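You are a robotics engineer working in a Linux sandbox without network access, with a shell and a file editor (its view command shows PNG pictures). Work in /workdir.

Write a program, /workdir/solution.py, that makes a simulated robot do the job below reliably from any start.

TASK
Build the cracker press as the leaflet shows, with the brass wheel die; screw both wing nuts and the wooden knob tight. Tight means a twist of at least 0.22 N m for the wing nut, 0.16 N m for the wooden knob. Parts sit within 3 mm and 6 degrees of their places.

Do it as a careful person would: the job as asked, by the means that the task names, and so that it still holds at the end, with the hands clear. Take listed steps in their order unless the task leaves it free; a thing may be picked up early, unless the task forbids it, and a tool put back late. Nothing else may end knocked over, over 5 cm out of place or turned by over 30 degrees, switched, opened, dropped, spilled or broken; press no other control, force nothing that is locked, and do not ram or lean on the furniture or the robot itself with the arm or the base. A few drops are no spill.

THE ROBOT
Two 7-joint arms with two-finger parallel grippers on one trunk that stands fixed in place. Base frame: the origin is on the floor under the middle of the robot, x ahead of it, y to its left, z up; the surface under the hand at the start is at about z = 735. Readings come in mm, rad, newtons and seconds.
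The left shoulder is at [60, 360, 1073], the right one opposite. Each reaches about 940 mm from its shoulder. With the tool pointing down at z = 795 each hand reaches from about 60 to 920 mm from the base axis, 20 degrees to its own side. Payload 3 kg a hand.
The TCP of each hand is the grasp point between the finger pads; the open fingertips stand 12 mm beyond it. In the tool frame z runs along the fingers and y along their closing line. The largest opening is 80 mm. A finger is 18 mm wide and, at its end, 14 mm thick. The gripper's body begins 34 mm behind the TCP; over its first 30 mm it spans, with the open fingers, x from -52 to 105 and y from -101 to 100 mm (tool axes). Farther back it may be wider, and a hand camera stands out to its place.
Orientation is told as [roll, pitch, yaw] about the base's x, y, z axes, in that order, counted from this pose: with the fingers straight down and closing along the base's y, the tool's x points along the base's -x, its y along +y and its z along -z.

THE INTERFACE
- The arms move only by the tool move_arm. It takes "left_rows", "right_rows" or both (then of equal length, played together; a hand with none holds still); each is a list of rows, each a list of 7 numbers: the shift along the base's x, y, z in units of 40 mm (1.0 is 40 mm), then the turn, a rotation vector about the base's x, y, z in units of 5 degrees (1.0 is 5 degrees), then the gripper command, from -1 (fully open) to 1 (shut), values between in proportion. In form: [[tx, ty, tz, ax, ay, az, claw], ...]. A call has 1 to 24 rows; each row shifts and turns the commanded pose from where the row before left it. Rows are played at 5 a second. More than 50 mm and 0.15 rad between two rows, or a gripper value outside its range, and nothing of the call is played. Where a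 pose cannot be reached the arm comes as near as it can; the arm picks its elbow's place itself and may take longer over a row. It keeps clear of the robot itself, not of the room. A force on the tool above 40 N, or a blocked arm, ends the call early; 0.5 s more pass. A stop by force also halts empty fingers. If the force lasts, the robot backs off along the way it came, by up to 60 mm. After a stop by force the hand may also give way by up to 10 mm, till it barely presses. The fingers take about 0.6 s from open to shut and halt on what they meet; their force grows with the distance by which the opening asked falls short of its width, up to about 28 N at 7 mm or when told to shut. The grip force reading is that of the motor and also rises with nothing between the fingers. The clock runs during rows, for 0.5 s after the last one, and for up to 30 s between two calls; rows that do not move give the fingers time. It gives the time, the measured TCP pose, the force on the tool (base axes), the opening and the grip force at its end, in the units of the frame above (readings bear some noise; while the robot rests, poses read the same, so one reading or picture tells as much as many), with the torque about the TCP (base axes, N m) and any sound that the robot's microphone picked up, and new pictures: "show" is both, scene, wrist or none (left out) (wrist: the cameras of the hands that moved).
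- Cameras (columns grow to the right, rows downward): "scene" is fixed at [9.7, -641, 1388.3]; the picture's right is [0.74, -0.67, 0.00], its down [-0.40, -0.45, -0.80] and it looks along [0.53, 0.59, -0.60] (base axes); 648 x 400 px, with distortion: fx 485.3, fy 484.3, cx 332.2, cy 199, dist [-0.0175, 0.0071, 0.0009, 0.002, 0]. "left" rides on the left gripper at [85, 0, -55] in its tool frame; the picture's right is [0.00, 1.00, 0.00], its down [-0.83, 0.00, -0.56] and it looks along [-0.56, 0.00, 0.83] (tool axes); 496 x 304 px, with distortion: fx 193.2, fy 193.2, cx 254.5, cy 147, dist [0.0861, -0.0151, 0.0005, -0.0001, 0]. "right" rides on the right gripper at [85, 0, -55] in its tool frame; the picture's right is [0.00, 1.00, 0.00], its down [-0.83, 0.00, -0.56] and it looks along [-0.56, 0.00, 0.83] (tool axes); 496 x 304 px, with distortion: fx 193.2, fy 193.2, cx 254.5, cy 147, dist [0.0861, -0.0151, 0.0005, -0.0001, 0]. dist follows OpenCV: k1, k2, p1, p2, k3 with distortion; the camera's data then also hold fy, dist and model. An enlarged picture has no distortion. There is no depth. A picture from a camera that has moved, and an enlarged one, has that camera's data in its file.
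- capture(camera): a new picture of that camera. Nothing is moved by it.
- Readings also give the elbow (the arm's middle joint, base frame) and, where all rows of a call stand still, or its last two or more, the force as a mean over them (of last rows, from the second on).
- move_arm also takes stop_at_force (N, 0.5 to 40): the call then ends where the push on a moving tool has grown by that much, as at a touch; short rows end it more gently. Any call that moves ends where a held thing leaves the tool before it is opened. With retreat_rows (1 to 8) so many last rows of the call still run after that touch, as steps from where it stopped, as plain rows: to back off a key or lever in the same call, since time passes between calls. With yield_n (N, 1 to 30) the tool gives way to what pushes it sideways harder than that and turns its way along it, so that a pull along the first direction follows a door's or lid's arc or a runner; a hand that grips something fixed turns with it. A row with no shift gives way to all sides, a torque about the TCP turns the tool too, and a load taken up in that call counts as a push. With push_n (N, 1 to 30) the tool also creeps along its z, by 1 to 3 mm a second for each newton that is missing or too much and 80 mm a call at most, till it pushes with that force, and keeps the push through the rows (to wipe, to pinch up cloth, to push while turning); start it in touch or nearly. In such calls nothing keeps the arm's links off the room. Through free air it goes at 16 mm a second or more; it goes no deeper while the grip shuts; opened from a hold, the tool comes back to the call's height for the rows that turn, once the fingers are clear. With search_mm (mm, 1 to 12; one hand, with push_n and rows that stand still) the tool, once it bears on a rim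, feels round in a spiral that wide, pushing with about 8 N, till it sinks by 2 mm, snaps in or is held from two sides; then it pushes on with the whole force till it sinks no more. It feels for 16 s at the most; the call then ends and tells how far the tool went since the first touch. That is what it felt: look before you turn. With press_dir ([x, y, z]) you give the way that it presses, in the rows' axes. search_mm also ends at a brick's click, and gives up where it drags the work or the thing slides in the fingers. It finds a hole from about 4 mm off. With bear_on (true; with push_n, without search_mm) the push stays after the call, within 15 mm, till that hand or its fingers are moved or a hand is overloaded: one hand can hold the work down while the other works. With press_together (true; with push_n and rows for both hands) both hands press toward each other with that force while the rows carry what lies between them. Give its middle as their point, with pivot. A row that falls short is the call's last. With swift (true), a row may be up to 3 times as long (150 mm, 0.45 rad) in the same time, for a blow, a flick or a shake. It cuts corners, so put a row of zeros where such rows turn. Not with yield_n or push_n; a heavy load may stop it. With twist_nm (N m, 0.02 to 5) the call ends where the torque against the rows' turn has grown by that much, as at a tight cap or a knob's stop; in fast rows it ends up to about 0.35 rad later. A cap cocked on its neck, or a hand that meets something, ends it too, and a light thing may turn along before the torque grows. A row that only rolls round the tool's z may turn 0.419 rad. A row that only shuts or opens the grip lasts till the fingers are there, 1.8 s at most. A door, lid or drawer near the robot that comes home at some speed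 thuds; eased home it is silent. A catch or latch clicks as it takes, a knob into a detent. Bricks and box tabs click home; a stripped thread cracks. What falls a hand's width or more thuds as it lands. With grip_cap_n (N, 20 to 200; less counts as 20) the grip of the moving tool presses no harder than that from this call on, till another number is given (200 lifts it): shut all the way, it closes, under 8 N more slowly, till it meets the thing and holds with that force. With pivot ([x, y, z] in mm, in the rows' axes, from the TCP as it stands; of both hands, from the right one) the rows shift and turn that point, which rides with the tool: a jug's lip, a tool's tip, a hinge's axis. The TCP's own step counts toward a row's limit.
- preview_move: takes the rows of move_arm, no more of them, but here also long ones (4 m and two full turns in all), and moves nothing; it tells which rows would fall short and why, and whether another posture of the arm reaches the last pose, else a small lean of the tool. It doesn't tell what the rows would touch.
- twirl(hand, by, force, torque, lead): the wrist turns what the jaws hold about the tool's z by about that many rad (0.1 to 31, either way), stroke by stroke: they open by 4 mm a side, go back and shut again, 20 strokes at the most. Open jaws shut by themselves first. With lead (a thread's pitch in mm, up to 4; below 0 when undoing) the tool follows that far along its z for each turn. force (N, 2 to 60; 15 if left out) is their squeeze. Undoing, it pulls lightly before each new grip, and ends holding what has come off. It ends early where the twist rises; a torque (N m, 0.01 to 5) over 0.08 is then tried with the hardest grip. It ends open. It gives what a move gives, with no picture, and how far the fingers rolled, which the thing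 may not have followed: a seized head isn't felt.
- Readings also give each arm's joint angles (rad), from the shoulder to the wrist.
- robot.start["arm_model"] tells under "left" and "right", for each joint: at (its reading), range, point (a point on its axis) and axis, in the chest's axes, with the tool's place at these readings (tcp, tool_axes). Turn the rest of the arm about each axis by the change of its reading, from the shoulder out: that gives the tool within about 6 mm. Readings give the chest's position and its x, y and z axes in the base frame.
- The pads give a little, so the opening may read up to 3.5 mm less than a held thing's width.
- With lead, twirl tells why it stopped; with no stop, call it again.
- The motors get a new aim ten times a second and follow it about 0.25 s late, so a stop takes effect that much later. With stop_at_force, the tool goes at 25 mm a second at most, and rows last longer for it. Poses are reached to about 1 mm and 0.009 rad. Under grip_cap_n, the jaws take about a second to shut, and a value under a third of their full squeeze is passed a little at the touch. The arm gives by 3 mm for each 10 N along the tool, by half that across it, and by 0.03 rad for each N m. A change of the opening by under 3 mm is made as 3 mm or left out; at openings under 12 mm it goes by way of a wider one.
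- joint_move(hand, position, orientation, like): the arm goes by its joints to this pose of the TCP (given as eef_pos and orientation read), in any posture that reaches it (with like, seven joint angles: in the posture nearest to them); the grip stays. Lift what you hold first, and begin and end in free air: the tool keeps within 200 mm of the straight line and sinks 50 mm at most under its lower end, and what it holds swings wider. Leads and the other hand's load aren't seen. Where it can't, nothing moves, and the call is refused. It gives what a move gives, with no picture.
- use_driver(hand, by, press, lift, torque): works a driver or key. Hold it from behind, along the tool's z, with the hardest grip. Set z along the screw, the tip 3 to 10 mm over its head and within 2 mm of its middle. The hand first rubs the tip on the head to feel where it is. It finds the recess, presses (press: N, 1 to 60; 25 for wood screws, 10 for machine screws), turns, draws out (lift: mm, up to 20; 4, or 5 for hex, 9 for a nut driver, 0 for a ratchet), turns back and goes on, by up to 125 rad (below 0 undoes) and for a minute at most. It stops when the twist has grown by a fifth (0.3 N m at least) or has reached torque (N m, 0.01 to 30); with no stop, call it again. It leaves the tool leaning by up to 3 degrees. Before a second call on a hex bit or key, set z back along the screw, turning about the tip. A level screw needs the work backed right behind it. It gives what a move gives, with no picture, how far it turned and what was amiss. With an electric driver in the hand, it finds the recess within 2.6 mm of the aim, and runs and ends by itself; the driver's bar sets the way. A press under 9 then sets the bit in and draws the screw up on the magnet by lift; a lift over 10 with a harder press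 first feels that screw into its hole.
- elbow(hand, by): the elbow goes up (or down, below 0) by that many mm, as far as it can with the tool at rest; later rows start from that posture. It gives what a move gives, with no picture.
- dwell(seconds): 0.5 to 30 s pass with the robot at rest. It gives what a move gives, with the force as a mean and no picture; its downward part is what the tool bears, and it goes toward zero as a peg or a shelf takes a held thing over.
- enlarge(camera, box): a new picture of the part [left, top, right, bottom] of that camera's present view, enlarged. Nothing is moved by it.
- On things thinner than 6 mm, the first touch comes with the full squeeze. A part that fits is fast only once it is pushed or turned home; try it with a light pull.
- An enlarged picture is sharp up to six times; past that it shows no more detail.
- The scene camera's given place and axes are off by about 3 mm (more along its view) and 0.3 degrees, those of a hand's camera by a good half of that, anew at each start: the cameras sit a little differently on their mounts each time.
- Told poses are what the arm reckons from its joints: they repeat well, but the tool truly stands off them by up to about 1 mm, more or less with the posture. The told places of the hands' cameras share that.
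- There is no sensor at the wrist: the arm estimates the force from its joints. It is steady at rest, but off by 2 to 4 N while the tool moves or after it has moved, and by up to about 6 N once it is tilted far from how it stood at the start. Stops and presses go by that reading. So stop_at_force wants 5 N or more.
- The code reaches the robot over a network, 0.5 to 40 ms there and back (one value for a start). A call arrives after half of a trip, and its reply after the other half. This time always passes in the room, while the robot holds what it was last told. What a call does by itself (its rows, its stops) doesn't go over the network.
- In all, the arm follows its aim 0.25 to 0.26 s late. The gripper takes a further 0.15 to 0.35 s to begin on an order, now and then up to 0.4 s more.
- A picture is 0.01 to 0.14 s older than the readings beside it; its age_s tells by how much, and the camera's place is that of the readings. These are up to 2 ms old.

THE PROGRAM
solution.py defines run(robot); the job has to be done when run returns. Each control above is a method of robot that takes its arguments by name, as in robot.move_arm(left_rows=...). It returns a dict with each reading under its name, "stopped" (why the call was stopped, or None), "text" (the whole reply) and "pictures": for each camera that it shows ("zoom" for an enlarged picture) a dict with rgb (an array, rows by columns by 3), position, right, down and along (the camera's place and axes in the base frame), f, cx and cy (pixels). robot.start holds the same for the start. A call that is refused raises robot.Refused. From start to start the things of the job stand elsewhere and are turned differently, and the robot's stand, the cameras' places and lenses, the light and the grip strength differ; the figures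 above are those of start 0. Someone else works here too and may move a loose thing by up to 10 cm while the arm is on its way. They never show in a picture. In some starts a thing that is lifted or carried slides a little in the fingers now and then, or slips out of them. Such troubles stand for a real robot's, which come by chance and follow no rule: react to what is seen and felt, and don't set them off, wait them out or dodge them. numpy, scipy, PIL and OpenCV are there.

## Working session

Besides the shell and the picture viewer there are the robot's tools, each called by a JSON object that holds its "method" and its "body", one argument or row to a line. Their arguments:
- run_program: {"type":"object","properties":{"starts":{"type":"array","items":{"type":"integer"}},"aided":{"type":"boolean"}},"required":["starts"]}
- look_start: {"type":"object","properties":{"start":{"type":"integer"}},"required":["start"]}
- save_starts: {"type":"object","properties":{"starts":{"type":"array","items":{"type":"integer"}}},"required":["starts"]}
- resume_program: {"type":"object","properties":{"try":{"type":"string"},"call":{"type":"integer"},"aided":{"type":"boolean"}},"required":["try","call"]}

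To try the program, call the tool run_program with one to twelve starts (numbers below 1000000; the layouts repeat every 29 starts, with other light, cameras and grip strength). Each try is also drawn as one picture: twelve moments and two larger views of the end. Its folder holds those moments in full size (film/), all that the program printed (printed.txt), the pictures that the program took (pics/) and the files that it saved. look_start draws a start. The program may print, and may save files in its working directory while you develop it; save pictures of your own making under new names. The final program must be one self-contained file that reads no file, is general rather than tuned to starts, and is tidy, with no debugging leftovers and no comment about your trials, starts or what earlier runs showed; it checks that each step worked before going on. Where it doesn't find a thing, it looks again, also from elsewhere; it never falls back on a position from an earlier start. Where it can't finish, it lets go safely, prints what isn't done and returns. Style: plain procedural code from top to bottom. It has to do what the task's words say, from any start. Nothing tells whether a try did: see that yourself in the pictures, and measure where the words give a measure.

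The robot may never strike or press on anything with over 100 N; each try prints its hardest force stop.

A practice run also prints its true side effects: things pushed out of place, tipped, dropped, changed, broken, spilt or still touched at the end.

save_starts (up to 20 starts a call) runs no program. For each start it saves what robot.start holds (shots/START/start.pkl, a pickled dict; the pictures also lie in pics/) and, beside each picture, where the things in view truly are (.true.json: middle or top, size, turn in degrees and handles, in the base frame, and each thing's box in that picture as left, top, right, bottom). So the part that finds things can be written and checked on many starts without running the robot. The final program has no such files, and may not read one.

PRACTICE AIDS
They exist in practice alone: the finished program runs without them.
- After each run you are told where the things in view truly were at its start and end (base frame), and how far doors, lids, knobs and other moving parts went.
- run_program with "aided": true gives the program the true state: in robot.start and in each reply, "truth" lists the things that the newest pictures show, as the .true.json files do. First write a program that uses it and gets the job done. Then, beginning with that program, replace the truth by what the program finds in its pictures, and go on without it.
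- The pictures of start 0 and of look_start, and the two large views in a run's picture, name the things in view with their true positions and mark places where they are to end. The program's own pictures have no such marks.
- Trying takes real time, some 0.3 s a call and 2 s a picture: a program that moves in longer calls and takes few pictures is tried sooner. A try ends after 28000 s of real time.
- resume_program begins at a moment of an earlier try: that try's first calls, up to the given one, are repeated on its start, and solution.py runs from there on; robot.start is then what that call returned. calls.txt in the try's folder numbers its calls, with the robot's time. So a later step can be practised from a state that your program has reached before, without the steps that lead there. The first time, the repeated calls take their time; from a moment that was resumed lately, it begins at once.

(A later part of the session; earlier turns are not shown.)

```bash
cd /workdir/dev; cat p1_shapes.py p2_vision.py
```

```text
"""Builds the cracker press in the order of its leaflet. Lengths are in mm; poses are 4 x 4 matrices."""
from itertools import product
from types import SimpleNamespace

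import cv2
import numpy as np
from scipy.spatial import cKDTree
from scipy.spatial.distance import cdist
from scipy.spatial.transform import Rotation

cv2.setNumThreads(1)

TABLE = 735.0
POST_X, POST_TOP = 56.0, 191.0
HANDS = ('left', 'right')

now = SimpleNamespace()  # the robot, its last reading and what is known of the things


# ---------------------------------------------------------------- poses

def shift(x=0.0, y=0.0, z=0.0):
    pose = np.eye(4)
    pose[:3, 3] = x, y, z
    return pose


def turn(axis, degrees):
    c, s = np.cos(np.radians(degrees)), np.sin(np.radians(degrees))
    i, j = {'x': (1, 2), 'y': (2, 0), 'z': (0, 1)}[axis]
    pose = np.eye(4)
    pose[i, i], pose[i, j], pose[j, i], pose[j, j] = c, -s, s, c
    return pose


def turns_of(period):
    return [turn('z', yaw) for yaw in range(0, 360, period or 5)]


def inverse(pose):
    back = np.eye(4)
    back[:3, :3] = pose[:3, :3].T
    back[:3, 3] = -pose[:3, :3].T @ pose[:3, 3]
    return back


def apply(pose, points):
    return np.asarray(points, float) @ pose[:3, :3].T + pose[:3, 3]


def unit(vectors):
    return vectors / np.maximum(np.linalg.norm(vectors, axis=-1, keepdims=True), 1e-9)


def wrap(degrees, period=360.0):
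    return (degrees + period / 2) % period - period / 2


def heading(pose):
    return np.degrees(np.arctan2(pose[1, 0], pose[0, 0]))


def tilt(pose):
    return np.degrees(np.arccos(np.clip(pose[2, 2], -1, 1)))


def apart(a, b):
    """The level distance between two poses."""
    return np.linalg.norm(a[:2, 3] - b[:2, 3])


def upright(pose, pivot=(0, 0, 0)):
    """A pose without its tilt, turned about a point of its own."""
    return shift(*apply(pose, pivot)) @ turn('z', heading(pose)) @ shift(*-np.array(pivot, float))


def unrolled(pose):
    """The pose of a thing on its side, turned about its axis until its x is level."""
    return pose @ turn('z', -np.degrees(np.arctan2(pose[2, 0], pose[2, 1])))


def at_height(pose, z):
    return shift(z=z - pose[2, 3]) @ pose


def neighbours(pose, by):
    return [pose @ shift(x, y) for x, y in ((by, 0), (-by, 0), (0, by), (0, -by))]


def best_of(results):
    """The result, a pose with its score, that scores highest."""
    return max(results, key=lambda result: result[1])


DOWN = turn('y', 180)


# ---------------------------------------------------------------- shapes of the things

def block(x0, x1, y0, y1, z0, z1, frame=np.eye(4)):
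    middle = shift((x0 + x1) / 2, (y0 + y1) / 2, (z0 + z1) / 2)
    return False, frame @ middle, np.abs([x1 - x0, y1 - y0, z1 - z0]) / 2


def cylinder(r, z0, z1, x=0.0, y=0.0, frame=np.eye(4)):
    return True, frame @ shift(x, y, (z0 + z1) / 2), np.array([r, r, (z1 - z0) / 2])


def line(a, b, spacing=2.0):
    """Points along an edge, each followed by the edge's direction."""
    a, b = np.array(a, float), np.array(b, float)
    n = max(2, int(np.linalg.norm(b - a) / spacing))
    points = a + (np.arange(n)[:, None] + 0.5) / n * (b - a)
    return np.hstack([points, np.tile(unit(b - a), (n, 1))])


def chain(corners, spacing=2.0):
    return np.vstack([line(a, b, spacing) for a, b in zip(corners, corners[1:])])


def rectangle(x, y, z, spacing=4.0):
    return chain([(x, y, z), (-x, y, z), (-x, -y, z), (x, -y, z), (x, y, z)], spacing)


def circle(r, z, x=0.0, n=48):
    a = np.arange(n) * 2 * np.pi / n
    return np.column_stack([x + r * np.cos(a), r * np.sin(a), np.full(n, z), -np.sin(a), np.cos(a), np.zeros(n)])


def skin(solid, spacing):
    """Points all over the surface of a solid."""
    is_round, frame, half = solid
    x, y, z = (np.linspace(-h, h, 2 + int(2 * h / spacing)) for h in half)
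    if is_round:
        rings = [(half[0], h) for h in z] + [(r, h) for r in x[(x > 0) & (x < half[0])] for h in z[[0, -1]]]
        points = np.vstack([circle(r, h, n=max(8, int(2 * np.pi * r / spacing)))[:, :3] for r, h in rings])
    else:
        points = np.stack(np.meshgrid(x, y, z), -1).reshape(-1, 3)
        points = points[(np.abs(points) > half - 1e-6).any(1)]
    return apply(frame, points)


def shape(solids, edges, tubes, colour, face, period=0, spacing=5.0, yaws=None):
    """A thing's model. Solids hide and obstruct; edges and the flanks of tubes (r, z0, z1, x) are matched in
    pictures; face holds points of the thing's colour; period is its symmetry about z (0: round), and yaws the range
    of headings in which it is sought."""
    return dict(solids=solids, edges=np.vstack(edges), tubes=tubes, colour=colour, face=np.vstack(face)[:, :3],
                period=period, yaws=yaws or (0, period), skin=np.vstack([skin(s, spacing) for s in solids]))


def face_of(model, pose):
    """Points that show a model's colour; those of a round thing on its side lie along its axis."""
    is_round, _, half = model['solids'][0]
    if is_round and 45 < tilt(pose) < 135 and model is not SHAPES['nut']:
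        return apply(pose, line((0, 0, 1), (0, 0, 2 * half[2] - 1), half[2] / 6)[:, :3])
    return apply(pose, model['face'] * (1, 1, tilt(pose) < 135))


def tube(r, bore, height, colour):
    core = [line((0, 0, 0), (0, 0, height), 3)] if colour == 'black' else []
    return shape([cylinder(r, 0, height)], [circle(r - 0.25, height), circle(bore, height, n=32), circle(r, 0)],
                 [(r, 0, height, 0)], colour, [circle((r + bore) / 2, height, n=16)] + core)


def disc(colour):
    return shape([cylinder(24, 0, 10)], [circle(23.6, 10, n=64), circle(24, 0.4, n=32)], (), colour,
                 [circle(20, 10, n=16)])


def tray(fittings):
    rims = [block(-125, 125, 136 * s, 140 * s, 0, 10.5) for s in (-1, 1)]
    rims += [block(121 * s, 125 * s, -140, 140, 0, 10.5) for s in (-1, 1)]
    return shape(rims + fittings, [rectangle(125, 140, 12, 10), rectangle(125, 140, 0, 10)], (), 'slate',
                 [rectangle(110, 125, 6, 20)], 360, 6, (-135, -45))


def wing(side):
    outline = [(8.5, 2.8), (15.2, 6.2), (18.8, 14), (17, 21), (11, 21), (7.3, 12)]
    return np.vstack([chain([(side * x, y, z) for x, z in outline], 1.5) for y in (-2, 2)])


SIDES = (-1, 1)
SHEET = turn('y', 26.8)
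SHAPES = {
    'base': shape([block(-84.8, 84.8, -54.7, 54.7, 0, 15), cylinder(32.5, 15, 22)]
                  + [cylinder(r, 15, z, s * POST_X) for r, z in ((3.8, POST_TOP - 3), (3, POST_TOP)) for s in SIDES],
                  [rectangle(84.8, 54.7, 15, 8), rectangle(85, 55, 1.3, 12)]
                  + [circle(2.9, POST_TOP, s * POST_X, 24) for s in SIDES],
                  [(r, z0, z1, s * POST_X) for r, z0, z1 in ((3.73, 22, 160), (3.94, 165, 187)) for s in SIDES], 'red',
                  [rectangle(77, 47, 15, 12), rectangle(40, 38, 15, 12)], 180),
    'dish': shape([cylinder(27.3, 0, 18), cylinder(28.5, 12, 18)],
                  [circle(28.5, 18, n=64), circle(27, 18, n=32), circle(27.3, 0, n=32)], (), 'steel',
                  [circle(20, 18, n=12), circle(8, 18, n=4)]),
    'black spacer': tube(8.95, 5.15, 46, 'black'),
    'white spacer': tube(8.95, 5.15, 90, 'white'),
    'holder': shape([block(-70, 70, -28.6, 28.6, 0, 8), cylinder(28.7, 8, 25)],
                    [rectangle(70, 28.6, 8), rectangle(70, 28.6, 0, 8), circle(28.7, 25), circle(25.9, 25)]
                    + [circle(4.8, 8, s * POST_X, 20) for s in SIDES], (), 'steel',
                    [line((42 * s, -22, 8), (42 * s, 22, 8), 6) for s in SIDES], 180),
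    'die': disc('brass'),
    'spare die': disc('steel'),
    'barrel': tube(24, 21, 80, 'steel'),
    'plunger': shape([cylinder(20, 0, 14), block(-4.75, 4.75, -4.75, 4.75, 14, 128), cylinder(3.8, 128, 140)],
                     [circle(19.7, 14), circle(20, 0, n=24), rectangle(4.75, 4.75, 128, 1.5), circle(3.6, 139, n=16)]
                     + [line((4.75 * a, 4.75 * b, 14), (4.75 * a, 4.75 * b, 128), 6) for a in SIDES for b in SIDES],
                     [(3.7, 128, 139, 0)], 'white', [circle(14, 14, n=16)], 90),
    'top plate': shape([block(-70, 70, -26, 26, 0, 12)],
                       [rectangle(70, 26, 12), rectangle(70, 26, 0, 6), rectangle(5.5, 5.5, 12, 2)]
                       + [circle(5, 12, s * POST_X, 16) for s in SIDES], (), 'red',
                       [rectangle(64, 19, 12, 10)], 180),
    'nut': shape([cylinder(8.3, 0, 12)] + [block(8 * s, 17 * s, -2, 2, 7, 21) for s in SIDES],
                 [circle(8.3, 12, n=24), circle(8.3, 0, n=24), wing(-1), wing(1)], [(8.3, 0, 12, 0)], 'brass',
                 [line((10 * s, 0, 8), (15 * s, 0, 18), 3) for s in SIDES] + [circle(6.5, 9, n=6)], 180, 3),
    'ring': tube(15, 7.8, 14, 'blue'),
    'knob': shape([cylinder(11, 0, 18), cylinder(21, 19, 38)], [circle(11, 0, n=24)], [(11, 0, 16, 0)], 'beech',
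                  [circle(16, 39, n=12), circle(6, 41, n=4)]),
    'left tray': tray([block(x - 4, x + 4, y - 20, y + 20, 6, 14) for x in (-75, 5) for y in (-20, 80)]
                      + [cylinder(3.5, 6, 24, x, y) for x, y in ((-85, -95), (-20, -95), (85, 45), (85, 105))]),
    'right tray': tray([cylinder(16, 6, 12, x, -20) for x in (-78, 0)]),
    'leaflet': shape([block(0, 1, -210, 210, 0, 297, SHEET)],
                     [chain(apply(SHEET, [(0, 210, 297), (0, 210, 0), (0, -210, 0), (0, -210, 297)]), 8)], (),
                     'white', [apply(SHEET, line((0, -200, 4), (0, 200, 4), 10)[:, :3])], 360, 12, (-45, 45)),
}
KNOB_HEAD = np.array([(21, 19), (24, 24), (24, 32), (20, 38), (10, 41)])


def fingers(opening):
    """The solids of both fingers in the tool's frame."""
    solids = []
    for s in SIDES:
        face = shift(y=s * opening / 2)
        solids += [block(-9, 9, 0, 14 * s, -5, 12.5, face), block(-10.5, 10.5, 10 * s, 24 * s, -34, -22, face),
                   block(-10, 10, -3.5, 3.5, -21, 0, face @ shift(0, 11.5 * s, -4) @ turn('x', 27 * s))]
    return solids


def finger_shape(opening):
    ridges = [((8.2, 2, 9.9), (8.2, 13, 9.9)), ((-9.3, 0.4, -2.9), (-9.3, 0.4, 1.6)),
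              ((8.7, 14.4, -2.4), (8.7, 14.4, 8.6)), ((8.7, 9.6, -2.4), (8.7, 9.6, 8.6)),
              ((8.7, 15.5, -5.4), (9.7, 21.5, -15.4)), ((7.7, 9.8, -4.4), (-8.3, 9.8, -4.4))]
    edges = [line(*[(x, s * (opening / 2 + y), z) for x, y, z in ends], 0.7) for ends in ridges for s in SIDES]
    return dict(solids=[], edges=np.vstack(edges), tubes=())


def placed(solids, pose):
    return [(is_round, pose @ frame, half) for is_round, frame, half in solids]


def solids_of(things):
    return [solid for thing in things for solid in placed(SHAPES[thing['kind']]['solids'], thing['pose'])]


def points_of(things):
    return np.vstack([np.zeros((0, 3))] + [apply(thing['pose'], SHAPES[thing['kind']]['skin']) for thing in things])


def height_of(kind):
    return SHAPES[kind]['skin'][:, 2].max()


def middle(kind, pose):
    return apply(pose, (0, 0, height_of(kind) / 2))


def resting(kind, lean, floor):
    """The pose of a thing that is tipped by lean about its x, with its middle over the origin, on a floor."""
    pose = turn('x', lean) @ shift(z=-height_of(kind) / 2)
    return shift(z=floor - apply(pose, SHAPES[kind]['skin'])[:, 2].min()) @ pose

# ---------------------------------------------------------------- pictures

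WOOD = np.array([1.22, 1.0, 0.8])
# Each colour's range of warmth, of yellowness and of brightness, with the table's wood at 0.4, 0 and 1.
COLOURS = {'red': ((0.35, 9), (-9, -0.3), (0, 9)), 'brass': ((0.3, 9), (0.32, 9), (0, 9)),
           'beech': ((0.6, 0.95), (0.03, 0.22), (0.5, 9)), 'blue': ((-9, -0.45), (-9, 9), (0, 9)),
           'slate': ((-0.3, -0.07), (-0.1, 0.1), (0, 9)), 'black': ((-0.1, 0.4), (-0.1, 0.1), (0, 0.55)),
           'white': ((0.0, 0.28), (-0.1, 0.1), (0.85, 9)), 'steel': ((0.02, 0.25), (-0.1, 0.1), (0, 9))}
CELL = 2.5
# What other things may rest on: half its length, half its width, and its height.
FLOORS = {'left tray': (125, 140, 6), 'right tray': (125, 140, 6), 'base': (85, 55, 18)}
ON_SUPPORTS = ('die', 'spare die', 'holder', 'top plate')
# By how much a thing is tipped when it lies on its side.
LYING = {'nut': 90, 'ring': 90, 'black spacer': 90, 'white spacer': 90, 'barrel': 90, 'die': 90, 'dish': 90,
         'plunger': 97, 'knob': 62}


def make_view(picture, camera, screen, wood):
    """A picture without distortion or colour cast (wood is the table's colour in it), with its gradients, its camera
    and a mask of the pixels that none of the solids in screen covers."""
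    rows, columns = picture['rgb'].shape[:2]
    lens = np.array([[picture['f'], 0, picture['cx']], [0, picture.get('fy', picture['f']), picture['cy']], [0, 0, 1]])
    bend = np.array(picture.get('dist', np.zeros(5)), float)
    source = cv2.initUndistortRectifyMap(lens, bend, None, lens, (columns, rows), cv2.CV_32FC2)[0]
    rgb = cv2.GaussianBlur(pick(picture['rgb'].astype(np.float32), source), (0, 0), 0.9) * np.float32(WOOD / wood)
    clear = ((source > 2) & (source < (columns - 3, rows - 3))).all(2).astype(np.uint8)
    view = dict(rgb=rgb, clear=clear, matrix=lens @ inverse(camera)[:3], eye=camera[:3, 3], f=lens[0, 0],
                dx=cv2.Sobel(rgb, -1, 1, 0) / 8, dy=cv2.Sobel(rgb, -1, 0, 1) / 8)
    return masked(view, screen, 1)


def masked(view, solids, margin):
    """A view without the pixels that show some solids."""
    clear = view['clear'].copy()
    for is_round, frame, half in solids:
        pixels, depth = project(view, skin((is_round, frame, half + margin), 8))
        if (depth > 5).any():
            cv2.fillConvexPoly(clear, cv2.convexHull(pixels[depth > 5].round().astype(np.int32)), 0)
    return dict(view, clear=clear)


def project(view, points):
    """The pixels of points, and their depths."""
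    q = points @ view['matrix'][:, :3].T + view['matrix'][:, 3]
    return q[..., :2] / np.maximum(q[..., 2:], 1e-3), q[..., 2]


def pick(image, pixels):
    pixels = pixels.astype(np.float32)
    return cv2.remap(image, pixels[..., 0], pixels[..., 1], cv2.INTER_LINEAR, borderMode=cv2.BORDER_REPLICATE)


def ramp(x, low, high):
    return np.clip((x - low) / (high - low), 0, 1)


def likeness(rgb, colour):
    """How well pixels match a named colour, from 0 to 1."""
    r, g, b = (np.log(rgb[..., i] + 0.04) for i in range(3))
    match = 1.0
    for value, (low, high), soft in zip((r - b, 2 * g - r - b, rgb.mean(-1)), COLOURS[colour], (0.12, 0.15, 0.3)):
        match = match * ramp(value, low - soft, low) * ramp(value, high + soft, high)
    return match


def hidden(points, eye, solids, slack):
    """Which points lie behind or in one of the solids, each grown by slack."""
    behind = np.zeros(len(points), bool)
    for is_round, frame, half in solids:
        half = half + slack
        start = (points - frame[:3, 3]) @ frame[:3, :3]
        ray = (eye - points) @ frame[:3, :3] + 1e-9
        low, high = (-half - start) / ray, (half - start) / ray
        enter, leave = np.minimum(low, high), np.maximum(low, high)
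        if is_round:
            a, b = (ray[:, :2] ** 2).sum(1), (ray[:, :2] * start[:, :2]).sum(1)
            root = np.sqrt(np.maximum(b * b - a * ((start[:, :2] ** 2).sum(1) - half[0] ** 2), 0))
            enter[:, :2], leave[:, :2] = ((-b - root) / a)[:, None], ((-b + root) / a)[:, None]
        behind |= np.maximum(enter.max(1), 0) < np.minimum(leave.min(1), 1)
    return behind


def in_sight(view, points, others):
    pixels, depth = project(view, points)
    rows, columns = view['clear'].shape
    u, v = np.clip(pixels.round(), 0, (columns - 1, rows - 1)).astype(int).T
    seen = (depth > 20) & (view['clear'][v, u] > 0)
    seen[seen] = ~hidden(points[seen], view['eye'], others, 1.0)
    return seen


def outline(model, eye):
    """The edge points of a model that an eye can see, with their directions, all in the model's frame."""
    edges = [model['edges']]
    for r, z0, z1, x in model['tubes']:
        away = np.hypot(eye[0] - x, eye[1])
        if away > 1.5 * r:
            for a in np.arctan2(eye[1], eye[0] - x) + np.arccos(r / away) * np.array(SIDES):
                foot = (x + r * np.cos(a), r * np.sin(a))
                edges.append(line((*foot, z0), (*foot, z1), max(1.2, (z1 - z0) / 24)))
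    edges = np.vstack(edges)
    edges = edges[~hidden(edges[:, :3], eye, model['solids'], -0.35)]
    if model is SHAPES['knob']:
        rims = np.array([circle(r, z, n=64) for r, z in KNOB_HEAD])
        sight = unit(rims[1, :, :3] - eye)
        outward = np.cross(sight, rims[1, :, 3:])
        outward *= np.sign((outward * (rims[1, :, :3] - (0, 0, 28))).sum(1, keepdims=True))
        outermost = ((rims[..., :3] - eye) * outward).sum(2).argmax(0)
        edges = np.vstack([edges, rims[outermost, np.arange(64)]])
    return edges


def seen_outline(model, pose, view, others):
    edges = outline(model, apply(inverse(pose), view['eye']))
    return edges[in_sight(view, apply(pose, edges[:, :3]), others)]


def nearest_edges(view, points, directions, reach):
    """For each point the picture's edge across it: its way in the picture, how far off it is (mm), its strength."""
    pixels, depth = project(view, points)
    along = unit(project(view, points + 0.1 * directions)[0] - pixels)
    across = along[:, ::-1] * (1, -1)
    scale = view['f'] / depth
    span = np.maximum(reach * scale, 1.5)[:, None]
    steps = np.linspace(-1, 1, 2 * int(np.clip(span.max(), 4, 30)) + 1)
    probes = pixels[:, None] + (span * steps)[..., None] * across[:, None]
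    dx, dy = (sum(pick(view[key], probes + k * along[:, None]) for k in (-1.5, 0, 1.5)) / 3 for key in ('dx', 'dy'))
    normal, lengthwise = (np.linalg.norm(dx * v[:, :1, None] + dy * v[:, 1:, None], axis=2) for v in (across, along))
    strength = np.maximum(normal - lengthwise, 0)
    inner = strength[:, 1:-1]
    peaks = (inner >= strength[:, :-2]) & (inner > strength[:, 2:])
    merit = peaks * inner / (inner + 0.06) * np.exp(-1.5 * steps[1:-1] ** 2)
    best, rows = merit.argmax(1) + 1, np.arange(len(points))
    before, top, after = (strength[rows, best + k] for k in (-1, 0, 1))
    between = np.clip((after - before) / (2 * np.maximum(2 * top - before - after, 1e-6)), -0.5, 0.5)
    offset = (steps[best] + between * (steps[1] - steps[0])) * span[:, 0] / scale
    slope = across @ view['matrix'][:2, :3] - (across * pixels).sum(1, keepdims=True) * view['matrix'][2, :3]
    return slope / view['f'], offset, ramp(top, 0.012, 0.06) * (merit.max(1) > 0), 1 / scale


def fit(model, pose, views, freedom, reach, others=(), axes=None, pivot=None):
    """Moves a model until its edges lie on those of the views. Freedom is the expected error of the first pose: three
    shifts (mm) and three turns (degrees) in axes, about pivot. Gives the pose and a score from 0 to 1."""
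    axes = np.eye(3) if axes is None else axes[:3, :3]
    pivot = pose[:3, 3] if pivot is None else np.array(pivot, float)
    spread = np.maximum(np.array(freedom, float), 1e-3) * np.repeat([1, np.pi / 180], 3)
    state, first, score = np.zeros(6), pose, 0.0
    for k, span in enumerate(np.r_[np.geomspace(reach, 0.8, 6), 0.8, 0.8]):
        if k % 3 == 0:
            edges = [seen_outline(model, pose, view, list(others)) for view in views]
        if sum(map(len, edges)) < 12:
            return first, 0.0
        rows = []
        for view, seen in zip(views, edges):
            if len(seen):
                points = apply(pose, seen[:, :3])
                slope, offset, strength, grain = nearest_edges(view, points, seen[:, 3:] @ pose[:3, :3].T, span)
                lever = np.cross(points - pivot - axes @ state[:3], slope)
                rows.append(np.column_stack([slope @ axes, lever @ axes, offset, strength, grain]))
        rows = np.vstack(rows)
        jacobian, (offset, strength, grain) = rows[:, :6], rows[:, 6:].T
        score = np.mean(strength * np.exp(-(offset / np.hypot(0.6, grain)) ** 2))
        noise, step = np.hypot(0.25 * span, 0.6 * grain), np.zeros(6)
        for _ in range(4):
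            weight = strength / (1 + ((offset - jacobian @ step) / (1.5 * noise)) ** 2) / noise ** 2 * 30 / len(rows)
            step = np.linalg.solve(jacobian.T * weight @ jacobian + np.diag(spread ** -2),
                                   jacobian.T * weight @ offset - state / spread ** 2)
        state += step
        motion = shift(*pivot + axes @ state[:3])
        motion[:3, :3] = Rotation.from_rotvec(axes @ state[3:]).as_matrix()
        pose = motion @ shift(*-pivot) @ first
    return pose, score


def colour_match(model, pose, views, others=()):
    """How well the places of a model's face have its colour in the views, from 0 to 1; fairly well if all are hidden.
    Steel may mirror any colour."""
    points, found = face_of(model, pose), []
    for view in views:
        seen = points[in_sight(view, points, list(others))]
        if len(seen):
            found.append(likeness(pick(view['rgb'], project(view, seen)[0][None])[0], model['colour']))
    return max(np.concatenate(found).mean(), 0.4 * (model['colour'] == 'steel')) if found else 0.7


def from_above(views, height, colour, area):
    """The views laid on a level plane and averaged: maps of a colour and of the edges' directions (angle doubled)."""
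    x, y = np.meshgrid(np.arange(*area[:2], CELL), np.arange(*area[2:], CELL), indexing='ij')
    cells = np.stack([x, y, np.full_like(x, height)], -1).astype(np.float32)
    maps, total = 0.0, 0.05
    for view in views:
        pixels, depth = project(view, cells)
        pixels = np.clip(pixels, -9, 9999)
        clear = cv2.erode(pick(view['clear'], pixels), np.ones((3, 3), np.uint8)) * (depth > 20)
        weight = clear * np.minimum(view['f'] * CELL / np.maximum(depth, 20), 1.5) ** 3
        rgb = pick(view['rgb'], pixels)
        gx, gy = cv2.Sobel(rgb, -1, 0, 1) / 8, cv2.Sobel(rgb, -1, 1, 0) / 8
        energy = (gx * gx + gy * gy).sum(2) + 0.004
        layers = [likeness(rgb, colour), (gx * gx - gy * gy).sum(2) / energy, (2 * gx * gy).sum(2) / energy]
        maps, total = maps + weight * np.array(layers), total + weight
    return cells, (maps / total).astype(np.float32)


def stencil(points, values):
    """Values at level places as a square kernel of map cells."""
    cells = np.round(points[:, :2] / CELL).astype(int)
    n = np.abs(cells).max()
    kernel = np.zeros((2 * n + 1, 2 * n + 1), np.float32)
    np.add.at(kernel, tuple((cells + n).T), values / len(points))
    return kernel


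def candidates(model, rest, views, area, taken, count):
    """The poses, away from the points taken, where the views look most like the top of a model that rests so."""
    face = face_of(model, rest)
    edges = outline(model, inverse(rest)[:3, :3] @ (0, 0, 2000))
    points, directions = apply(rest, edges[:, :3]), edges[:, 3:] @ rest[:3, :3].T
    height = np.median(face[:, 2])
    off_level = np.abs(points[:, 2] - height) + 99 * (np.abs(directions[:, 2]) > 0.5)
    near = off_level < max(9, np.percentile(off_level, 10) + 1)
    points, normals = points[near], np.arctan2(directions[near, 0], -directions[near, 1])
    cells, (colour, *field) = from_above(views, height, model['colour'], area)
    first, last = model['yaws'] if tilt(rest) < 45 or tilt(rest) > 135 else (0, 360)
    yaws = np.arange(first, last + 1, np.clip(400 / np.abs(points[:, :2]).max(), 2, 30))
    scores = []
    for yaw in yaws:
        doubled = 2 * (normals + np.radians(yaw))
        edge = sum(cv2.filter2D(layer, -1, stencil(apply(turn('z', yaw), points), part(doubled)))
                   for layer, part in zip(field, (np.cos, np.sin)))
        tint = cv2.filter2D(colour, -1, stencil(apply(turn('z', yaw), face), np.ones(len(face))))
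        scores.append(tint * (np.maximum(edge, 0) + (0.02 if model['colour'] in ('steel', 'white') else 0.3)))
    best, found = np.max(scores, 0), []
    if len(taken):
        best[cKDTree(taken[:, :2]).query(cells[..., :2], distance_upper_bound=8)[0] < 8] = 0
    for _ in range(count):
        i, j = np.unravel_index(best.argmax(), best.shape)
        if best[i, j] > 0.02:
            found.append(shift(*cells[i, j, :2]) @ turn('z', yaws[np.argmax([s[i, j] for s in scores])]) @ rest)
        best[np.hypot(*(cells[..., :2] - cells[i, j, :2]).T).T < 0.7 * np.abs(points[:, :2]).max() + 8] = 0
    return found


def freedom_of(kind, pose, slack):
    """How far a resting thing's pose may be off, in its level axes, if its place is known to within slack."""
    if kind == 'top plate' and pose[2, 3] > TABLE + 150:
        return [slack, slack, 0.5, 0, 0, slack]
    lying = tilt(pose) > 45
    sway = 5 if kind in ('holder', 'top plate') or lying and kind != 'nut' else 0
    return [slack, slack, min(slack, 5), sway, 12 if lying else sway, 2 * slack * (lying or SHAPES[kind]['period'] > 0)]


def floor_at(points):
    """The height of what lies under points: a tray's floor, the base or the table."""
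    height = TABLE
    for thing in now.things:
        if thing['kind'] in FLOORS:
            *half, top = FLOORS[thing['kind']]
            inside = (np.abs(apply(inverse(thing['pose']), points)[..., :2]) < half).all(-1)
            height = np.maximum(height, TABLE + top * inside)
    return height


def settle(kind, pose, views, slack, others):
    """Fits a resting thing to the views, on the floor if it is near it. Gives its pose, without the roll of a thing
    that lies on its side, and the score of its edges."""
    model = SHAPES[kind]
    freedom = freedom_of(kind, pose, slack)
    pose, score = fit(model, pose, views, freedom, slack, others, turn('z', heading(pose)), middle(kind, pose))
    points = apply(pose, model['skin'])
    lowest = points[points[:, 2].argmin()]
    drop = pose[2, 3] - TABLE if kind in FLOORS else lowest[2] - floor_at(lowest)
    if -13 < drop < 5 and score > 0.25 and kind not in ON_SUPPORTS:
        pose, freedom[2] = shift(z=-drop) @ pose, 0.3
        pose, score = fit(model, pose, views, freedom, 3, others, turn('z', heading(pose)), middle(kind, pose))
    return unrolled(pose) if 45 < tilt(pose) < 135 and kind in LYING else pose, score


def look_alikes(kind, pose, views):
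    """The poses of a thing that a fit is apt to mistake for this one. Those of the knob are told apart from nearby."""
    if kind == 'nut':
        return [pose @ turn('z', degrees) for degrees in (-18, 18, -36, 36)]
    if kind == 'knob' and np.linalg.norm(views[-1]['eye'] - pose[:3, 3]) < 190:
        head = apply(pose, (0, 0, 29))
        rests = [resting(kind, 0, floor_at(head))]
        rests += [spin @ resting(kind, LYING[kind], floor_at(head)) for spin in turns_of(36)]
        return [shift(*(head - apply(rest, (0, 0, 29)))[:2]) @ rest for rest in rests]
    if tilt(pose) > 80:
        return [pose @ shift(z=z) for z in (-10, 10, -20, 20)]
    return neighbours(pose, 8) if kind in ('base', 'holder', 'top plate') else []


def resettle(kind, pose, views, slack, others):
    """Like settle, but unless the fit is very good it tries the poses that look alike too."""
    best = settle(kind, pose, views, slack, others)
    firsts = look_alikes(kind, pose, views) if best[1] < 0.8 else []
    other = best_of([best] + [settle(kind, first, views, slack, others) for first in firsts])
    return other if other[1] > 1.05 * best[1] else best


def share_seen(kind, pose, views, others):
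    """The largest share of a thing that one of the views has in sight."""
    points = SHAPES[kind]['skin']
    return max(in_sight(view, apply(pose, points[::len(points) // 100 + 1]), others).mean() for view in views)


def match(kind, pose, views, slack, others):
    """Like settle, but the score also tells whether the colour is right and enough is seen."""
    pose, score = settle(kind, pose, views, slack, others)
    if score > 0.1:
        score *= colour_match(SHAPES[kind], pose, views, others) * ramp(share_seen(kind, pose, views, others), 0.1, 0.4)
    return pose, score


def find(kind, rests, views, area, known):
    """The best pose for a kind of thing that is none of the known things, with its score."""
    others = solids_of(known)
    taken = points_of([thing for thing in known if ('tray' in thing['kind']) == ('tray' in kind)])
    taken = taken[taken[:, 2] > apply(rests[0], SHAPES[kind]['skin'])[:, 2].min()]
    views = [masked(view, solids_of([thing for thing in known if thing['kind'] == 'leaflet']), 8) for view in views]
    lists = [candidates(SHAPES[kind], rest, views, area, taken, 12) for rest in rests]
    best = None, 0.0
    for rank in range(12):
        if rank < 4 or best[1] < 0.45:
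            found = [match(kind, poses[rank], views, 6, others) for poses in lists if rank < len(poses)]
            best = best_of([best] + found)
    if 0.1 < best[1] < 0.55 and kind != 'nut':
        best = best_of([best] + [match(kind, pose, views, 6, others) for pose in look_alikes(kind, best[0], views)])
    return best
```

```bash
cd /workdir/dev; cat p3_motion.py p4_look.py p5_take.py
```

```text
# ---------------------------------------------------------------- the arms

SHOULDERS = {'left': np.array([60.0, 360.0, 1073.0]), 'right': np.array([60.0, -360.0, 1073.0])}
MID_ROLL = {'left': -45.0, 'right': 45.0}
FULL_STRETCH, FOLDED = 706.0, 250.0
FINGERTIP = 12.5
TOUCH = 7.0
# The hand behind the fingers as columns in the tool's frame: x0, x1, y0, y1 and the z of their front.
HAND_BODY = [(-21, 21, -102, 102, -34), (-29, 29, -102, 102, -50), (-53, 0, -16, 16, -43), (72, 106, -13, 13, -44),
             (0, 72, -13, 13, -60), (-44, 44, -18, 18, -105), (-38, 38, -88, 88, -110)]
FOREARM_RADIUS = 54.0


class Setback(Exception):
    """A step did not go as it should."""


def lost(thing, why):
    """Notes that a thing has to be sought anew. Gives the setback to raise."""
    thing['lost'] = True
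    return Setback(f'the {thing["kind"]} {why}')


def tcp(hand):
    pose = shift(*now.reading[hand + '_eef_pos'])
    pose[:3, :3] = Rotation.from_euler('xyz', now.reading[hand + '_orientation']).as_matrix()
    return pose @ DOWN


def opening(hand):
    return now.reading[hand + '_gripper_width']


def yaw_of(tool):
    return np.degrees(np.arctan2(-tool[0, 1], tool[1, 1]))


def bearing(hand, tool):
    x, y = tool[:2, 3] - SHOULDERS[hand][:2]
    return np.degrees(np.arctan2(y, x))


def roll_of(hand, tool):
    """How far the last joint is from the middle of its range, which spans 164 degrees either way."""
    return wrap(yaw_of(tool) - bearing(hand, tool) - MID_ROLL[hand])


def arm_frame(hand, tool):
    """The tool's frame, turned about its z so that its x points to the shoulder's side."""
    x, y, _ = apply(inverse(tool), SHOULDERS[hand])
    return tool @ turn('z', np.degrees(np.arctan2(y, x)))


def wrist(hand, tool):
    return apply(arm_frame(hand, tool), (88, 0, -207))


def stretch(hand, tool):
    return np.linalg.norm(wrist(hand, tool) - SHOULDERS[hand])


def forearm(hand, tool):
    """The middles of balls that cover the wrist and the forearm, which bulges toward the other arm."""
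    joint, inward = wrist(hand, tool), -np.sign(SHOULDERS[hand][1]) * arm_frame(hand, tool)[:3, 1]
    rising = unit(unit(SHOULDERS[hand] - joint) + (0, 0, 0.2))
    return np.array([joint + s * inward + t * rising for s in (0, 45, 90) for t in (0, 60, 120)])


def hand_columns(shut, wide):
    """The columns of the whole hand, with its fingers anywhere between two openings."""
    finger = [(-9, 9, 0, 14, FINGERTIP - 1), (-10, 10, 3, 19, -4), (-10.5, 10.5, 9, 25, -13)]
    spans = [(x0, x1, *sorted((s * (shut / 2 + y0), s * (wide / 2 + y1))), z)
             for x0, x1, y0, y1, z in finger for s in SIDES]
    return np.array(spans + HAND_BODY)


def gap_to(columns, points):
    x0, x1, y0, y1, front = columns.T[..., None]
    x, y, z = points.T
    beyond = np.array([np.maximum(x0 - x, x - x1), np.maximum(y0 - y, y - y1), z - front])
    return (np.linalg.norm(np.maximum(beyond, 0), axis=0) + np.minimum(beyond.max(0), 0)).min(initial=99)


def clearance(hand, tool, columns, points):
    """The room between points and a hand that comes to a pose along its fingers, with its wrist and forearm."""
    local, balls = apply(inverse(tool), points[points[:, 2] > tool[2, 3] - 90]), forearm(hand, tool)
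    return min(gap_to(columns, local[(np.abs(local[:, :2]) < 125).all(1) & (local[:, 2] < 30)]),
               cdist(balls, points[points[:, 2] > balls[:, 2].min() - 80]).min(initial=999) - FOREARM_RADIUS)


def corners_of(columns):
    return np.array([(x, y, z) for x0, x1, y0, y1, z in columns for x in (x0, x1) for y in np.linspace(y0, y1, 5)])


def clears_floor(tool, columns, floor=None):
    """Whether the fingers stay just over a floor, or over what lies under them, and the rest of the hand a bit more."""
    corners = corners_of(columns)
    points = apply(tool, corners)
    return (points[:, 2] > (floor_at(points) if floor is None else floor) + np.where(corners[:, 2] > -30, 0.8, 4)).all()


def way(hand, start, goal, step):
    """Poses from start to goal, at most step apart, that keep the last joint within its range."""
    spin = roll_of(hand, goal) - roll_of(hand, start) + wrap(bearing(hand, goal) - bearing(hand, start))
    swing = Rotation.from_matrix((turn('z', -spin) @ goal @ inverse(start))[:3, :3]).as_rotvec()
    stride = goal[:3, 3] - start[:3, 3]
    count = int(max(np.linalg.norm(stride) / step, np.hypot(spin, np.degrees(np.linalg.norm(swing))) / 7.5)) + 1
    poses = []
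    for t in np.arange(1, count + 1) / count:
        poses.append(shift(*start[:3, 3] + t * stride) @ turn('z', t * spin))
        poses[-1][:3, :3] = poses[-1][:3, :3] @ Rotation.from_rotvec(t * swing).as_matrix() @ start[:3, :3]
    return poses


def blend(a, b, share):
    """The pose that lies a share of the way from a to b."""
    swing = Rotation.from_matrix(b[:3, :3] @ a[:3, :3].T).as_rotvec()
    pose = shift(*a[:3, 3] + share * (b - a)[:3, 3])
    pose[:3, :3] = Rotation.from_rotvec(share * swing).as_matrix() @ a[:3, :3]
    return pose


def rows_through(hand, poses):
    rows = []
    for a, b in zip([now.aim[hand]] + poses, poses):
        spin = Rotation.from_matrix(b[:3, :3] @ a[:3, :3].T).as_rotvec(degrees=True)
        rows.append([*map(float, (b - a)[:3, 3] / 40), *map(float, spin / 5), now.claw[hand]])
    return rows


def follow_load(hand):
    """Notes where the thing in a hand now is, and whether it is still between the fingers."""
    thing = now.held.get(hand)
    if thing:
        thing['pose'] = tcp(hand) @ thing['in hand']
        if opening(hand) < thing['width'] - 4:
            del now.held[hand]
            raise lost(thing, 'slipped out of the fingers')


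def play(hand, poses, **options):
    """Takes the tool through poses, a row each. Tells why it was stopped, if it was. The arm lands a little off at
    random, so its aim is taken to lie between where it was sent and where it stands."""
    for k in range(0, len(poses), 24):
        rows, goal = rows_through(hand, poses[k:k + 24]), poses[k:k + 24][-1]
        now.reading = now.robot.move_arm(**{hand + '_rows': rows}, **options)
        stopped = now.reading['stopped']
        miss = np.linalg.norm((tcp(hand) - goal)[:3, 3])
        if miss > 12 and not stopped and 'push_n' not in options:
            stopped = 'the pose is out of its reach'
        now.aim[hand] = blend(goal, tcp(hand), 1.0 if stopped or miss > 4 or 'push_n' in options else 0.4)
        follow_load(hand)
        if stopped:
            return stopped
    return None


def move(hand, *goals, step=12.0):
    """Goes straight from goal to goal through free air and comes to rest."""
    poses = [pose for a, b in zip((now.aim[hand],) + goals, goals) for pose in way(hand, a, b, step)]
    stopped = play(hand, poses + poses[-1:])
    if stopped:
        raise Setback(f'the {hand} hand was stopped: {stopped}')


def feel(hand, goal, step=4.0, force=TOUCH):
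    """Goes down toward a goal until the tool touches something. Gives the height that is left."""
    play(hand, way(hand, now.aim[hand], goal, step), stop_at_force=force)
    return tcp(hand)[2, 3] - goal[2, 3]


def claw_for(width):
    return float(np.clip(1 - width / 40, -1, 1))


def set_fingers(hand, width):
    now.claw[hand] = claw_for(width)
    play(hand, [now.aim[hand]])


def obstacles(*but):
    """Points on all that stands on the table."""
    return points_of(things_but(*but, *now.held.values()))


def within_reach(hand, tool):
    """A pose, drawn toward the shoulder if the arm cannot reach it."""
    while stretch(hand, tool) > FULL_STRETCH:
        tool = shift(*4 * unit(SHOULDERS[hand][:2] - tool[:2, 3])) @ tool
    return tool


def travel(hand, goal):
    """Rises, crosses over all that stands on the table and stops over a goal."""
    body = corners_of(hand_columns(0, 80))
    if hand in now.held:
        body = np.vstack([body, apply(now.held[hand]['in hand'], SHAPES[now.held[hand]['kind']]['skin'])])
    tall = obstacles()
    tall = tall[tall[:, 2] > TABLE + 150]
    skyline = np.full((130, 160), TABLE + 150, np.float32)
    np.maximum.at(skyline, tuple((tall[:, :2] / 10 + (0, 80)).astype(int).T), tall[:, 2])
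    skyline = cv2.dilate(skyline, np.ones((7, 7), np.uint8))
    start = now.aim[hand]
    poses = [start] + way(hand, start, goal, 40)
    needed = []
    for pose in poses:
        points = np.vstack([apply(pose, body), forearm(hand, pose) - (0, 0, FOREARM_RADIUS)])
        under = skyline[tuple(np.clip(points[:, :2] / 10 + (0, 80), 0, (129, 159)).astype(int).T)]
        needed.append(pose[2, 3] + (under + 16 - points[:, 2]).max())
    needed[0], needed[-1] = max(needed[0], start[2, 3]), max(needed[-1], goal[2, 3])
    order = np.arange(len(poses))
    heights = (np.array(needed) - 22 * np.maximum(np.abs(order - order[:, None]) - 1, 0)).max(1)
    poses = [within_reach(hand, at_height(pose, z)) for pose, z in zip(poses, heights)]
    stopped = play(hand, way(hand, start, poses[0], 25) + poses[1:] + poses[-1:])
    if stopped:
        raise Setback(f'the {hand} hand was stopped: {stopped}')


def park(hand):
    """Takes a hand out of the other's way."""
    side = np.sign(SHOULDERS[hand][1])
    if side * tcp(hand)[1, 3] < 400 or tcp(hand)[2, 3] < 1000:
        travel(hand, shift(460, side * 430, 1030) @ DOWN)


def other_hand(hand):
    return HANDS[hand == 'left']


# ---------------------------------------------------------------- looking

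# Where the left hand looks from, and its pitch; the right hand mirrors it.
SURVEY = [(430, 300, 12), (520, 170, 15), (610, 390, 15), (720, 220, 12)]
SECOND_SURVEY = [(720, 380, 12), (640, 170, 12), (540, 380, 10), (400, 180, 8)]
# What is on the table, in the order in which it is sought, and how far above the table it usually rests.
INVENTORY = [('leaflet', 0), ('base', 0), ('left tray', 0), ('right tray', 0),
             ('ring', 4), ('die', 12), ('top plate', 8), ('holder', 12), ('knob', 4),
             ('white spacer', 6), ('white spacer', 6), ('plunger', 4), ('barrel', 4), ('spare die', 12), ('dish', 4),
             ('black spacer', 4), ('black spacer', 4), ('nut', 4), ('nut', 4)]
SURE = 0.2


def view_from(hand, picture):
    tool = tcp(hand)
    return make_view(picture, tool @ now.mount[hand], placed(fingers(opening(hand)), tool), now.wood[hand])


def wide_view(hand):
    return view_from(hand, now.robot.capture(camera=hand)['pictures'][hand])


def close_view(hand, points, margin):
    """An enlarged view of points, with a margin in mm."""
    lens = now.lens[hand]
    local = apply(inverse(tcp(hand) @ now.mount[hand]), points)
    pixels = local[:, :2] / local[:, 2:] * lens['f'] + (lens['cx'], lens['cy'])
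    centre, size = (pixels.max(0) + pixels.min(0)) / 2, np.array(lens['rgb'].shape[1::-1])
    share = np.clip(((np.ptp(pixels, axis=0) + 2 * margin * lens['f'] / local[:, 2].mean()) / size).max(), 0.2, 0.98)
    corner = np.clip(centre - share * size / 2, 0, (1 - share) * size)
    box = [int(v) for v in (*corner, *corner + share * size)]
    return view_from(hand, now.robot.enlarge(camera=hand, box=box)['pictures']['zoom'])


def past_load(view):
    """A view, just taken, without what the hands hold."""
    return masked(view, solids_of(now.held.values()), 2)


def calibrate(hand):
    """Takes a camera's colour cast from the table, and its true place on the hand from the fingers."""
    lens = now.lens[hand] = now.robot.capture(camera=hand)['pictures'][hand]
    now.wood[hand] = np.median(lens['rgb'], (0, 1))
    mount = shift(85, 0, -55) @ turn('y', -34.26) @ turn('z', 90)
    picture = now.robot.enlarge(camera=hand, box=[100, 150, 410, 304])['pictures']['zoom']
    view = make_view(picture, mount, [], now.wood[hand])
    tries = [fit(finger_shape(opening(hand)), shift(x=x), [view], [3, 3, 3, 0, 0, 0], 4) for x in (-3, 0, 3)]
    now.mount[hand] = inverse(best_of(tries)[0]) @ mount


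def survey(places):
    """Views of the whole table from both hands."""
    views = []
    for x, y, pitch in places:
        for hand, side in zip(HANDS, (1, -1)):
            goal = shift(x, side * y, 1040) @ turn('y', pitch) @ DOWN
            if hand not in now.held:
                now.claw[hand] = -1.0
                travel(hand, goal)
                if hand not in now.mount:
                    calibrate(hand)
                views.append(wide_view(hand))
    return views


def rests_of(kind, level, leans=None):
    return [resting(kind, lean, TABLE + level) for lean in leans or ((0, 90) if kind == 'nut' else (0,))]


def area_for(kind):
    """Where to seek a kind of thing, as x0, x1, y0, y1: around the trays, once they are found."""
    trays = [thing['pose'][:2, 3] for thing in now.things if 'tray' in thing['kind']]
    if len(trays) < 2:
        return 290, 960, -560 * (kind != 'left tray'), 520 * (kind != 'right tray')
    x = np.mean(trays, 0)[0]
    return x - 200, x + 290, trays[1][1] - 220, trays[0][1] + 300


def square_around(pose, half):
    x, y = pose[:2, 3]
    return x - half, x + half, y - half, y + half


def take_stock():
    """Finds all things on the table, looking again from elsewhere if one is not plain to see."""
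    views, more = survey(SURVEY), []
    for kind, level in INVENTORY:
        area, rests = area_for(kind), rests_of(kind, level)
        pose, score = find(kind, rests, views, area, things_but())
        if score < (SURE if 'tray' in kind else 0.33):
            more = more or survey(SECOND_SURVEY)
            pose, score = best_of([find(kind, rests, some, area, things_but()) for some in (views + more, more)])
        if score < SURE and kind in ('base', 'left tray', 'right tray'):
            raise Setback(f'the {kind} is not to be found')
        now.things.append(dict(kind=kind, pose=shift(550, 0, TABLE) if pose is None else pose, level=level,
                               built=kind == 'base', lost=score < SURE / 2, misses=0))


def things_but(*but):
    return [thing for thing in now.things if not thing['lost'] and not any(thing is other for other in but)]


def named(kind):
    return next(thing for thing in now.things if thing['kind'] == kind)


def screens(thing):
    """The solids that may hide a thing."""
    return solids_of([other for other in things_but(thing, *now.held.values())
                      if apart(other['pose'], thing['pose']) < 260 and 'tray' not in other['kind']])


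def landmark():
    """The part by which the press is found: the base, until the top plate hides it."""
    return named('top plate' if named('top plate')['built'] else 'base')


def set_pose(thing, pose):
    """Notes where a thing is; the base and the top plate take the rest of the press along."""
    change = pose @ inverse(thing['pose'])
    for other in now.things:
        if other is thing or thing['kind'] in ('base', 'top plate') and thing['built'] and other['built']:
            other['pose'] = change @ other['pose']


def spot(thing, views, thorough):
    """Finds a thing in the views where it was, or else where someone may have moved it; a thorough search allows for
    its having toppled. Tells its score."""
    kind, before = thing['kind'], thing['pose']
    pose, score = resettle(kind, before, views, 5, screens(thing))
    if score < 0.45:
        centre = shift(*middle(kind, before))
        known = [other for other in things_but(thing) if not (thing['built'] and other['built'])]
        toppled = kind in LYING and (thorough or tilt(before) > 45)
        rests = rests_of(kind, thing['level'], (0, LYING[kind]) if toppled else None)
        elsewhere, merit = find(kind, rests, views, square_around(centre, 180), known)
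        if merit > max(0.33, score + 0.1) and apart(shift(*middle(kind, elsewhere)), centre) < 125:
            pose, score = elsewhere, merit
    if thing['built']:
        change = heading(pose) - heading(before)
        pose = at_height(upright(pose), before[2, 3]) @ turn('z', wrap(change, 180) - change)
    if score > 0.33 and np.abs(points_of([thing]) - apply(pose, SHAPES[kind]['skin'])).max() > 2.5:
        set_pose(thing, pose)
    return score


def check_around(thing, views):
    """Finds a thing and its loose neighbours in the views. Tells its score, and whether all stand where they stood."""
    loose = [other for other in things_but(thing, *now.held.values()) if other['kind'] in GRIPS and not other['built']
             and apart(other['pose'], thing['pose']) < 200
             and share_seen(other['kind'], other['pose'], views, screens(other)) > 0.7]
    before = [other['pose'] for other in [thing] + loose]
    scores = [spot(other, views, other is thing) for other in [thing] + loose]
    return scores[0], all(apart(pose, other['pose']) < 8 for pose, other in zip(before, [thing] + loose))


# ---------------------------------------------------------------- taking

# How a thing is held: its width, how far above its foot the TCP is, the step between the fingers' possible headings.
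GRIPS = {'black spacer': (18, 43, 5), 'white spacer': (18, 87, 5), 'dish': (57, 24, 5), 'holder': (57.5, 24, 5),
         'die': (48, 17.5, 5), 'barrel': (48, 75, 5), 'plunger': (9.5, 116, 90), 'top plate': (52, 17, 180),
         'nut': (17, 17, 180), 'ring': (30, 19, 5), 'knob': (48, 32, 5)}


def merit(hand, tool, columns, points, rise):
    """How well a tool pose suits an arm that comes down to it from rise above; at 0 or less it won't do."""
    roll = abs(roll_of(hand, tool))
    reach = [stretch(hand, shift(z=z) @ tool) for z in (0, rise)]
    if roll > 135 or max(reach) > FULL_STRETCH or min(reach) < FOLDED or wrist(hand, tool)[2] < TABLE + 120:
        return -99.0
    heights = (0,) if tilt(tool) > 165 else (0, 25, 60, 120)
    room = min(clearance(hand, shift(z=z) @ tool, columns, points) for z in heights)
    strain = roll / 500 + ramp(roll + 180 - tilt(tool), 125, 200) + ramp(reach[0], FULL_STRETCH - 25, FULL_STRETCH + 25)
    return min(room - 1, 12) / (1 + 2 * strain)


def near(points, pose, radius=330):
    return points[np.hypot(*(points[:, :2] - pose[:2, 3]).T) < radius]


def gape(width):
    return min(width + 13, 80)


def grip(hand, thing, grasp, width, cock=np.eye(4)):
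    """Looks at a thing from above and from close by, and grips it. A grasp is the tool's pose in the thing's frame
    once the fingers are shut; they come to it turned by cock. Tells whether it holds the thing; it doesn't if things
    have been moved."""
    kind, model, approach = thing['kind'], SHAPES[thing['kind']], grasp @ cock
    park(other_hand(hand))
    now.claw[hand] = claw_for(gape(width))
    travel(hand, shift(z=60) @ thing['pose'] @ approach)
    views = [wide_view(hand)]
    from_afar, still = check_around(thing, views)
    if not still:
        return False
    top = apply(thing['pose'], model['skin'])[:, 2].max()
    move(hand, at_height(thing['pose'] @ approach, top + 38), step=16)
    views.append(close_view(hand, apply(thing['pose'], model['skin']), 10))
    pose = resettle(kind, thing['pose'], views, 4, screens(thing))[0]
    if resettle(kind, pose, views[1:], 2, screens(thing))[1] < 0.42:
        if from_afar > 0.45:
            return False
        raise lost(thing, 'is not where it was')
    before, thing['pose'], tool = thing['pose'] @ approach, pose, pose @ approach
    if np.abs(tool - before)[:3, :3].max() > 0.15:
        return False
    move(hand, at_height(tool, top + 18))
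    reached = feel(hand, tool, 5) <= 3
    if reached:
        set_fingers(hand, 0)
    if not (reached and -5.5 < opening(hand) - width < 5):
        thing['misses'] += 1
        raise lost(thing, 'is not between the fingers')
    thing['in hand'], thing['width'] = inverse(grasp), opening(hand)
    thing['in hand'][[0, 2], 3] = (inverse(tcp(hand)) @ pose)[[0, 2], 3]
    now.held[hand] = thing
    return True


def lift_off(hand):
    """Lifts the held thing, or puts it back and lets go if it is caught."""
    start = now.aim[hand]
    if play(hand, way(hand, start, shift(z=30) @ start, 8), stop_at_force=25):
        move(hand, start, step=4)
        raise Setback(f'the {let_go(hand)["kind"]} is caught')


def see_in_hand(hand, views):
    """Measures how a thing sits in the fingers, where it may have slid or swung. Tells the score."""
    thing, tool = now.held[hand], tcp(hand)
    model, pads = SHAPES[thing['kind']], tool @ shift(z=5)
    sideways = tilt(DOWN @ thing['in hand']) > 30
    freedom = [1.5, 0.3, 4, 0.5, 2, 0.5 if sideways else 3 * (model['period'] > 0)]
    pose, score = thing['pose'], 0.0
    spins = (0, -18, 18) if thing['kind'] == 'nut' else (0,)
    for slid, swung, spin in product(range(0, 25, 6), (0, -8, 8, -16, 16), spins):
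        if score < 0.65:
            first = pads @ shift(z=slid) @ turn('y', swung) @ inverse(pads) @ thing['pose'] @ turn('z', spin)
            other, merit = fit(model, first, views, freedom, 4, axes=tool, pivot=pads[:3, 3])
            if merit > 1.1 * score:
                pose, score = other, merit
    square = DOWN @ inverse(tool) @ pose
    thing['in hand'] = DOWN @ (upright(square) if tilt(square) < 1.5 else square)
    follow_load(hand)
    return score


def let_go(hand):
    thing = now.held.pop(hand)
    set_fingers(hand, opening(hand) + 12)
    return thing
```

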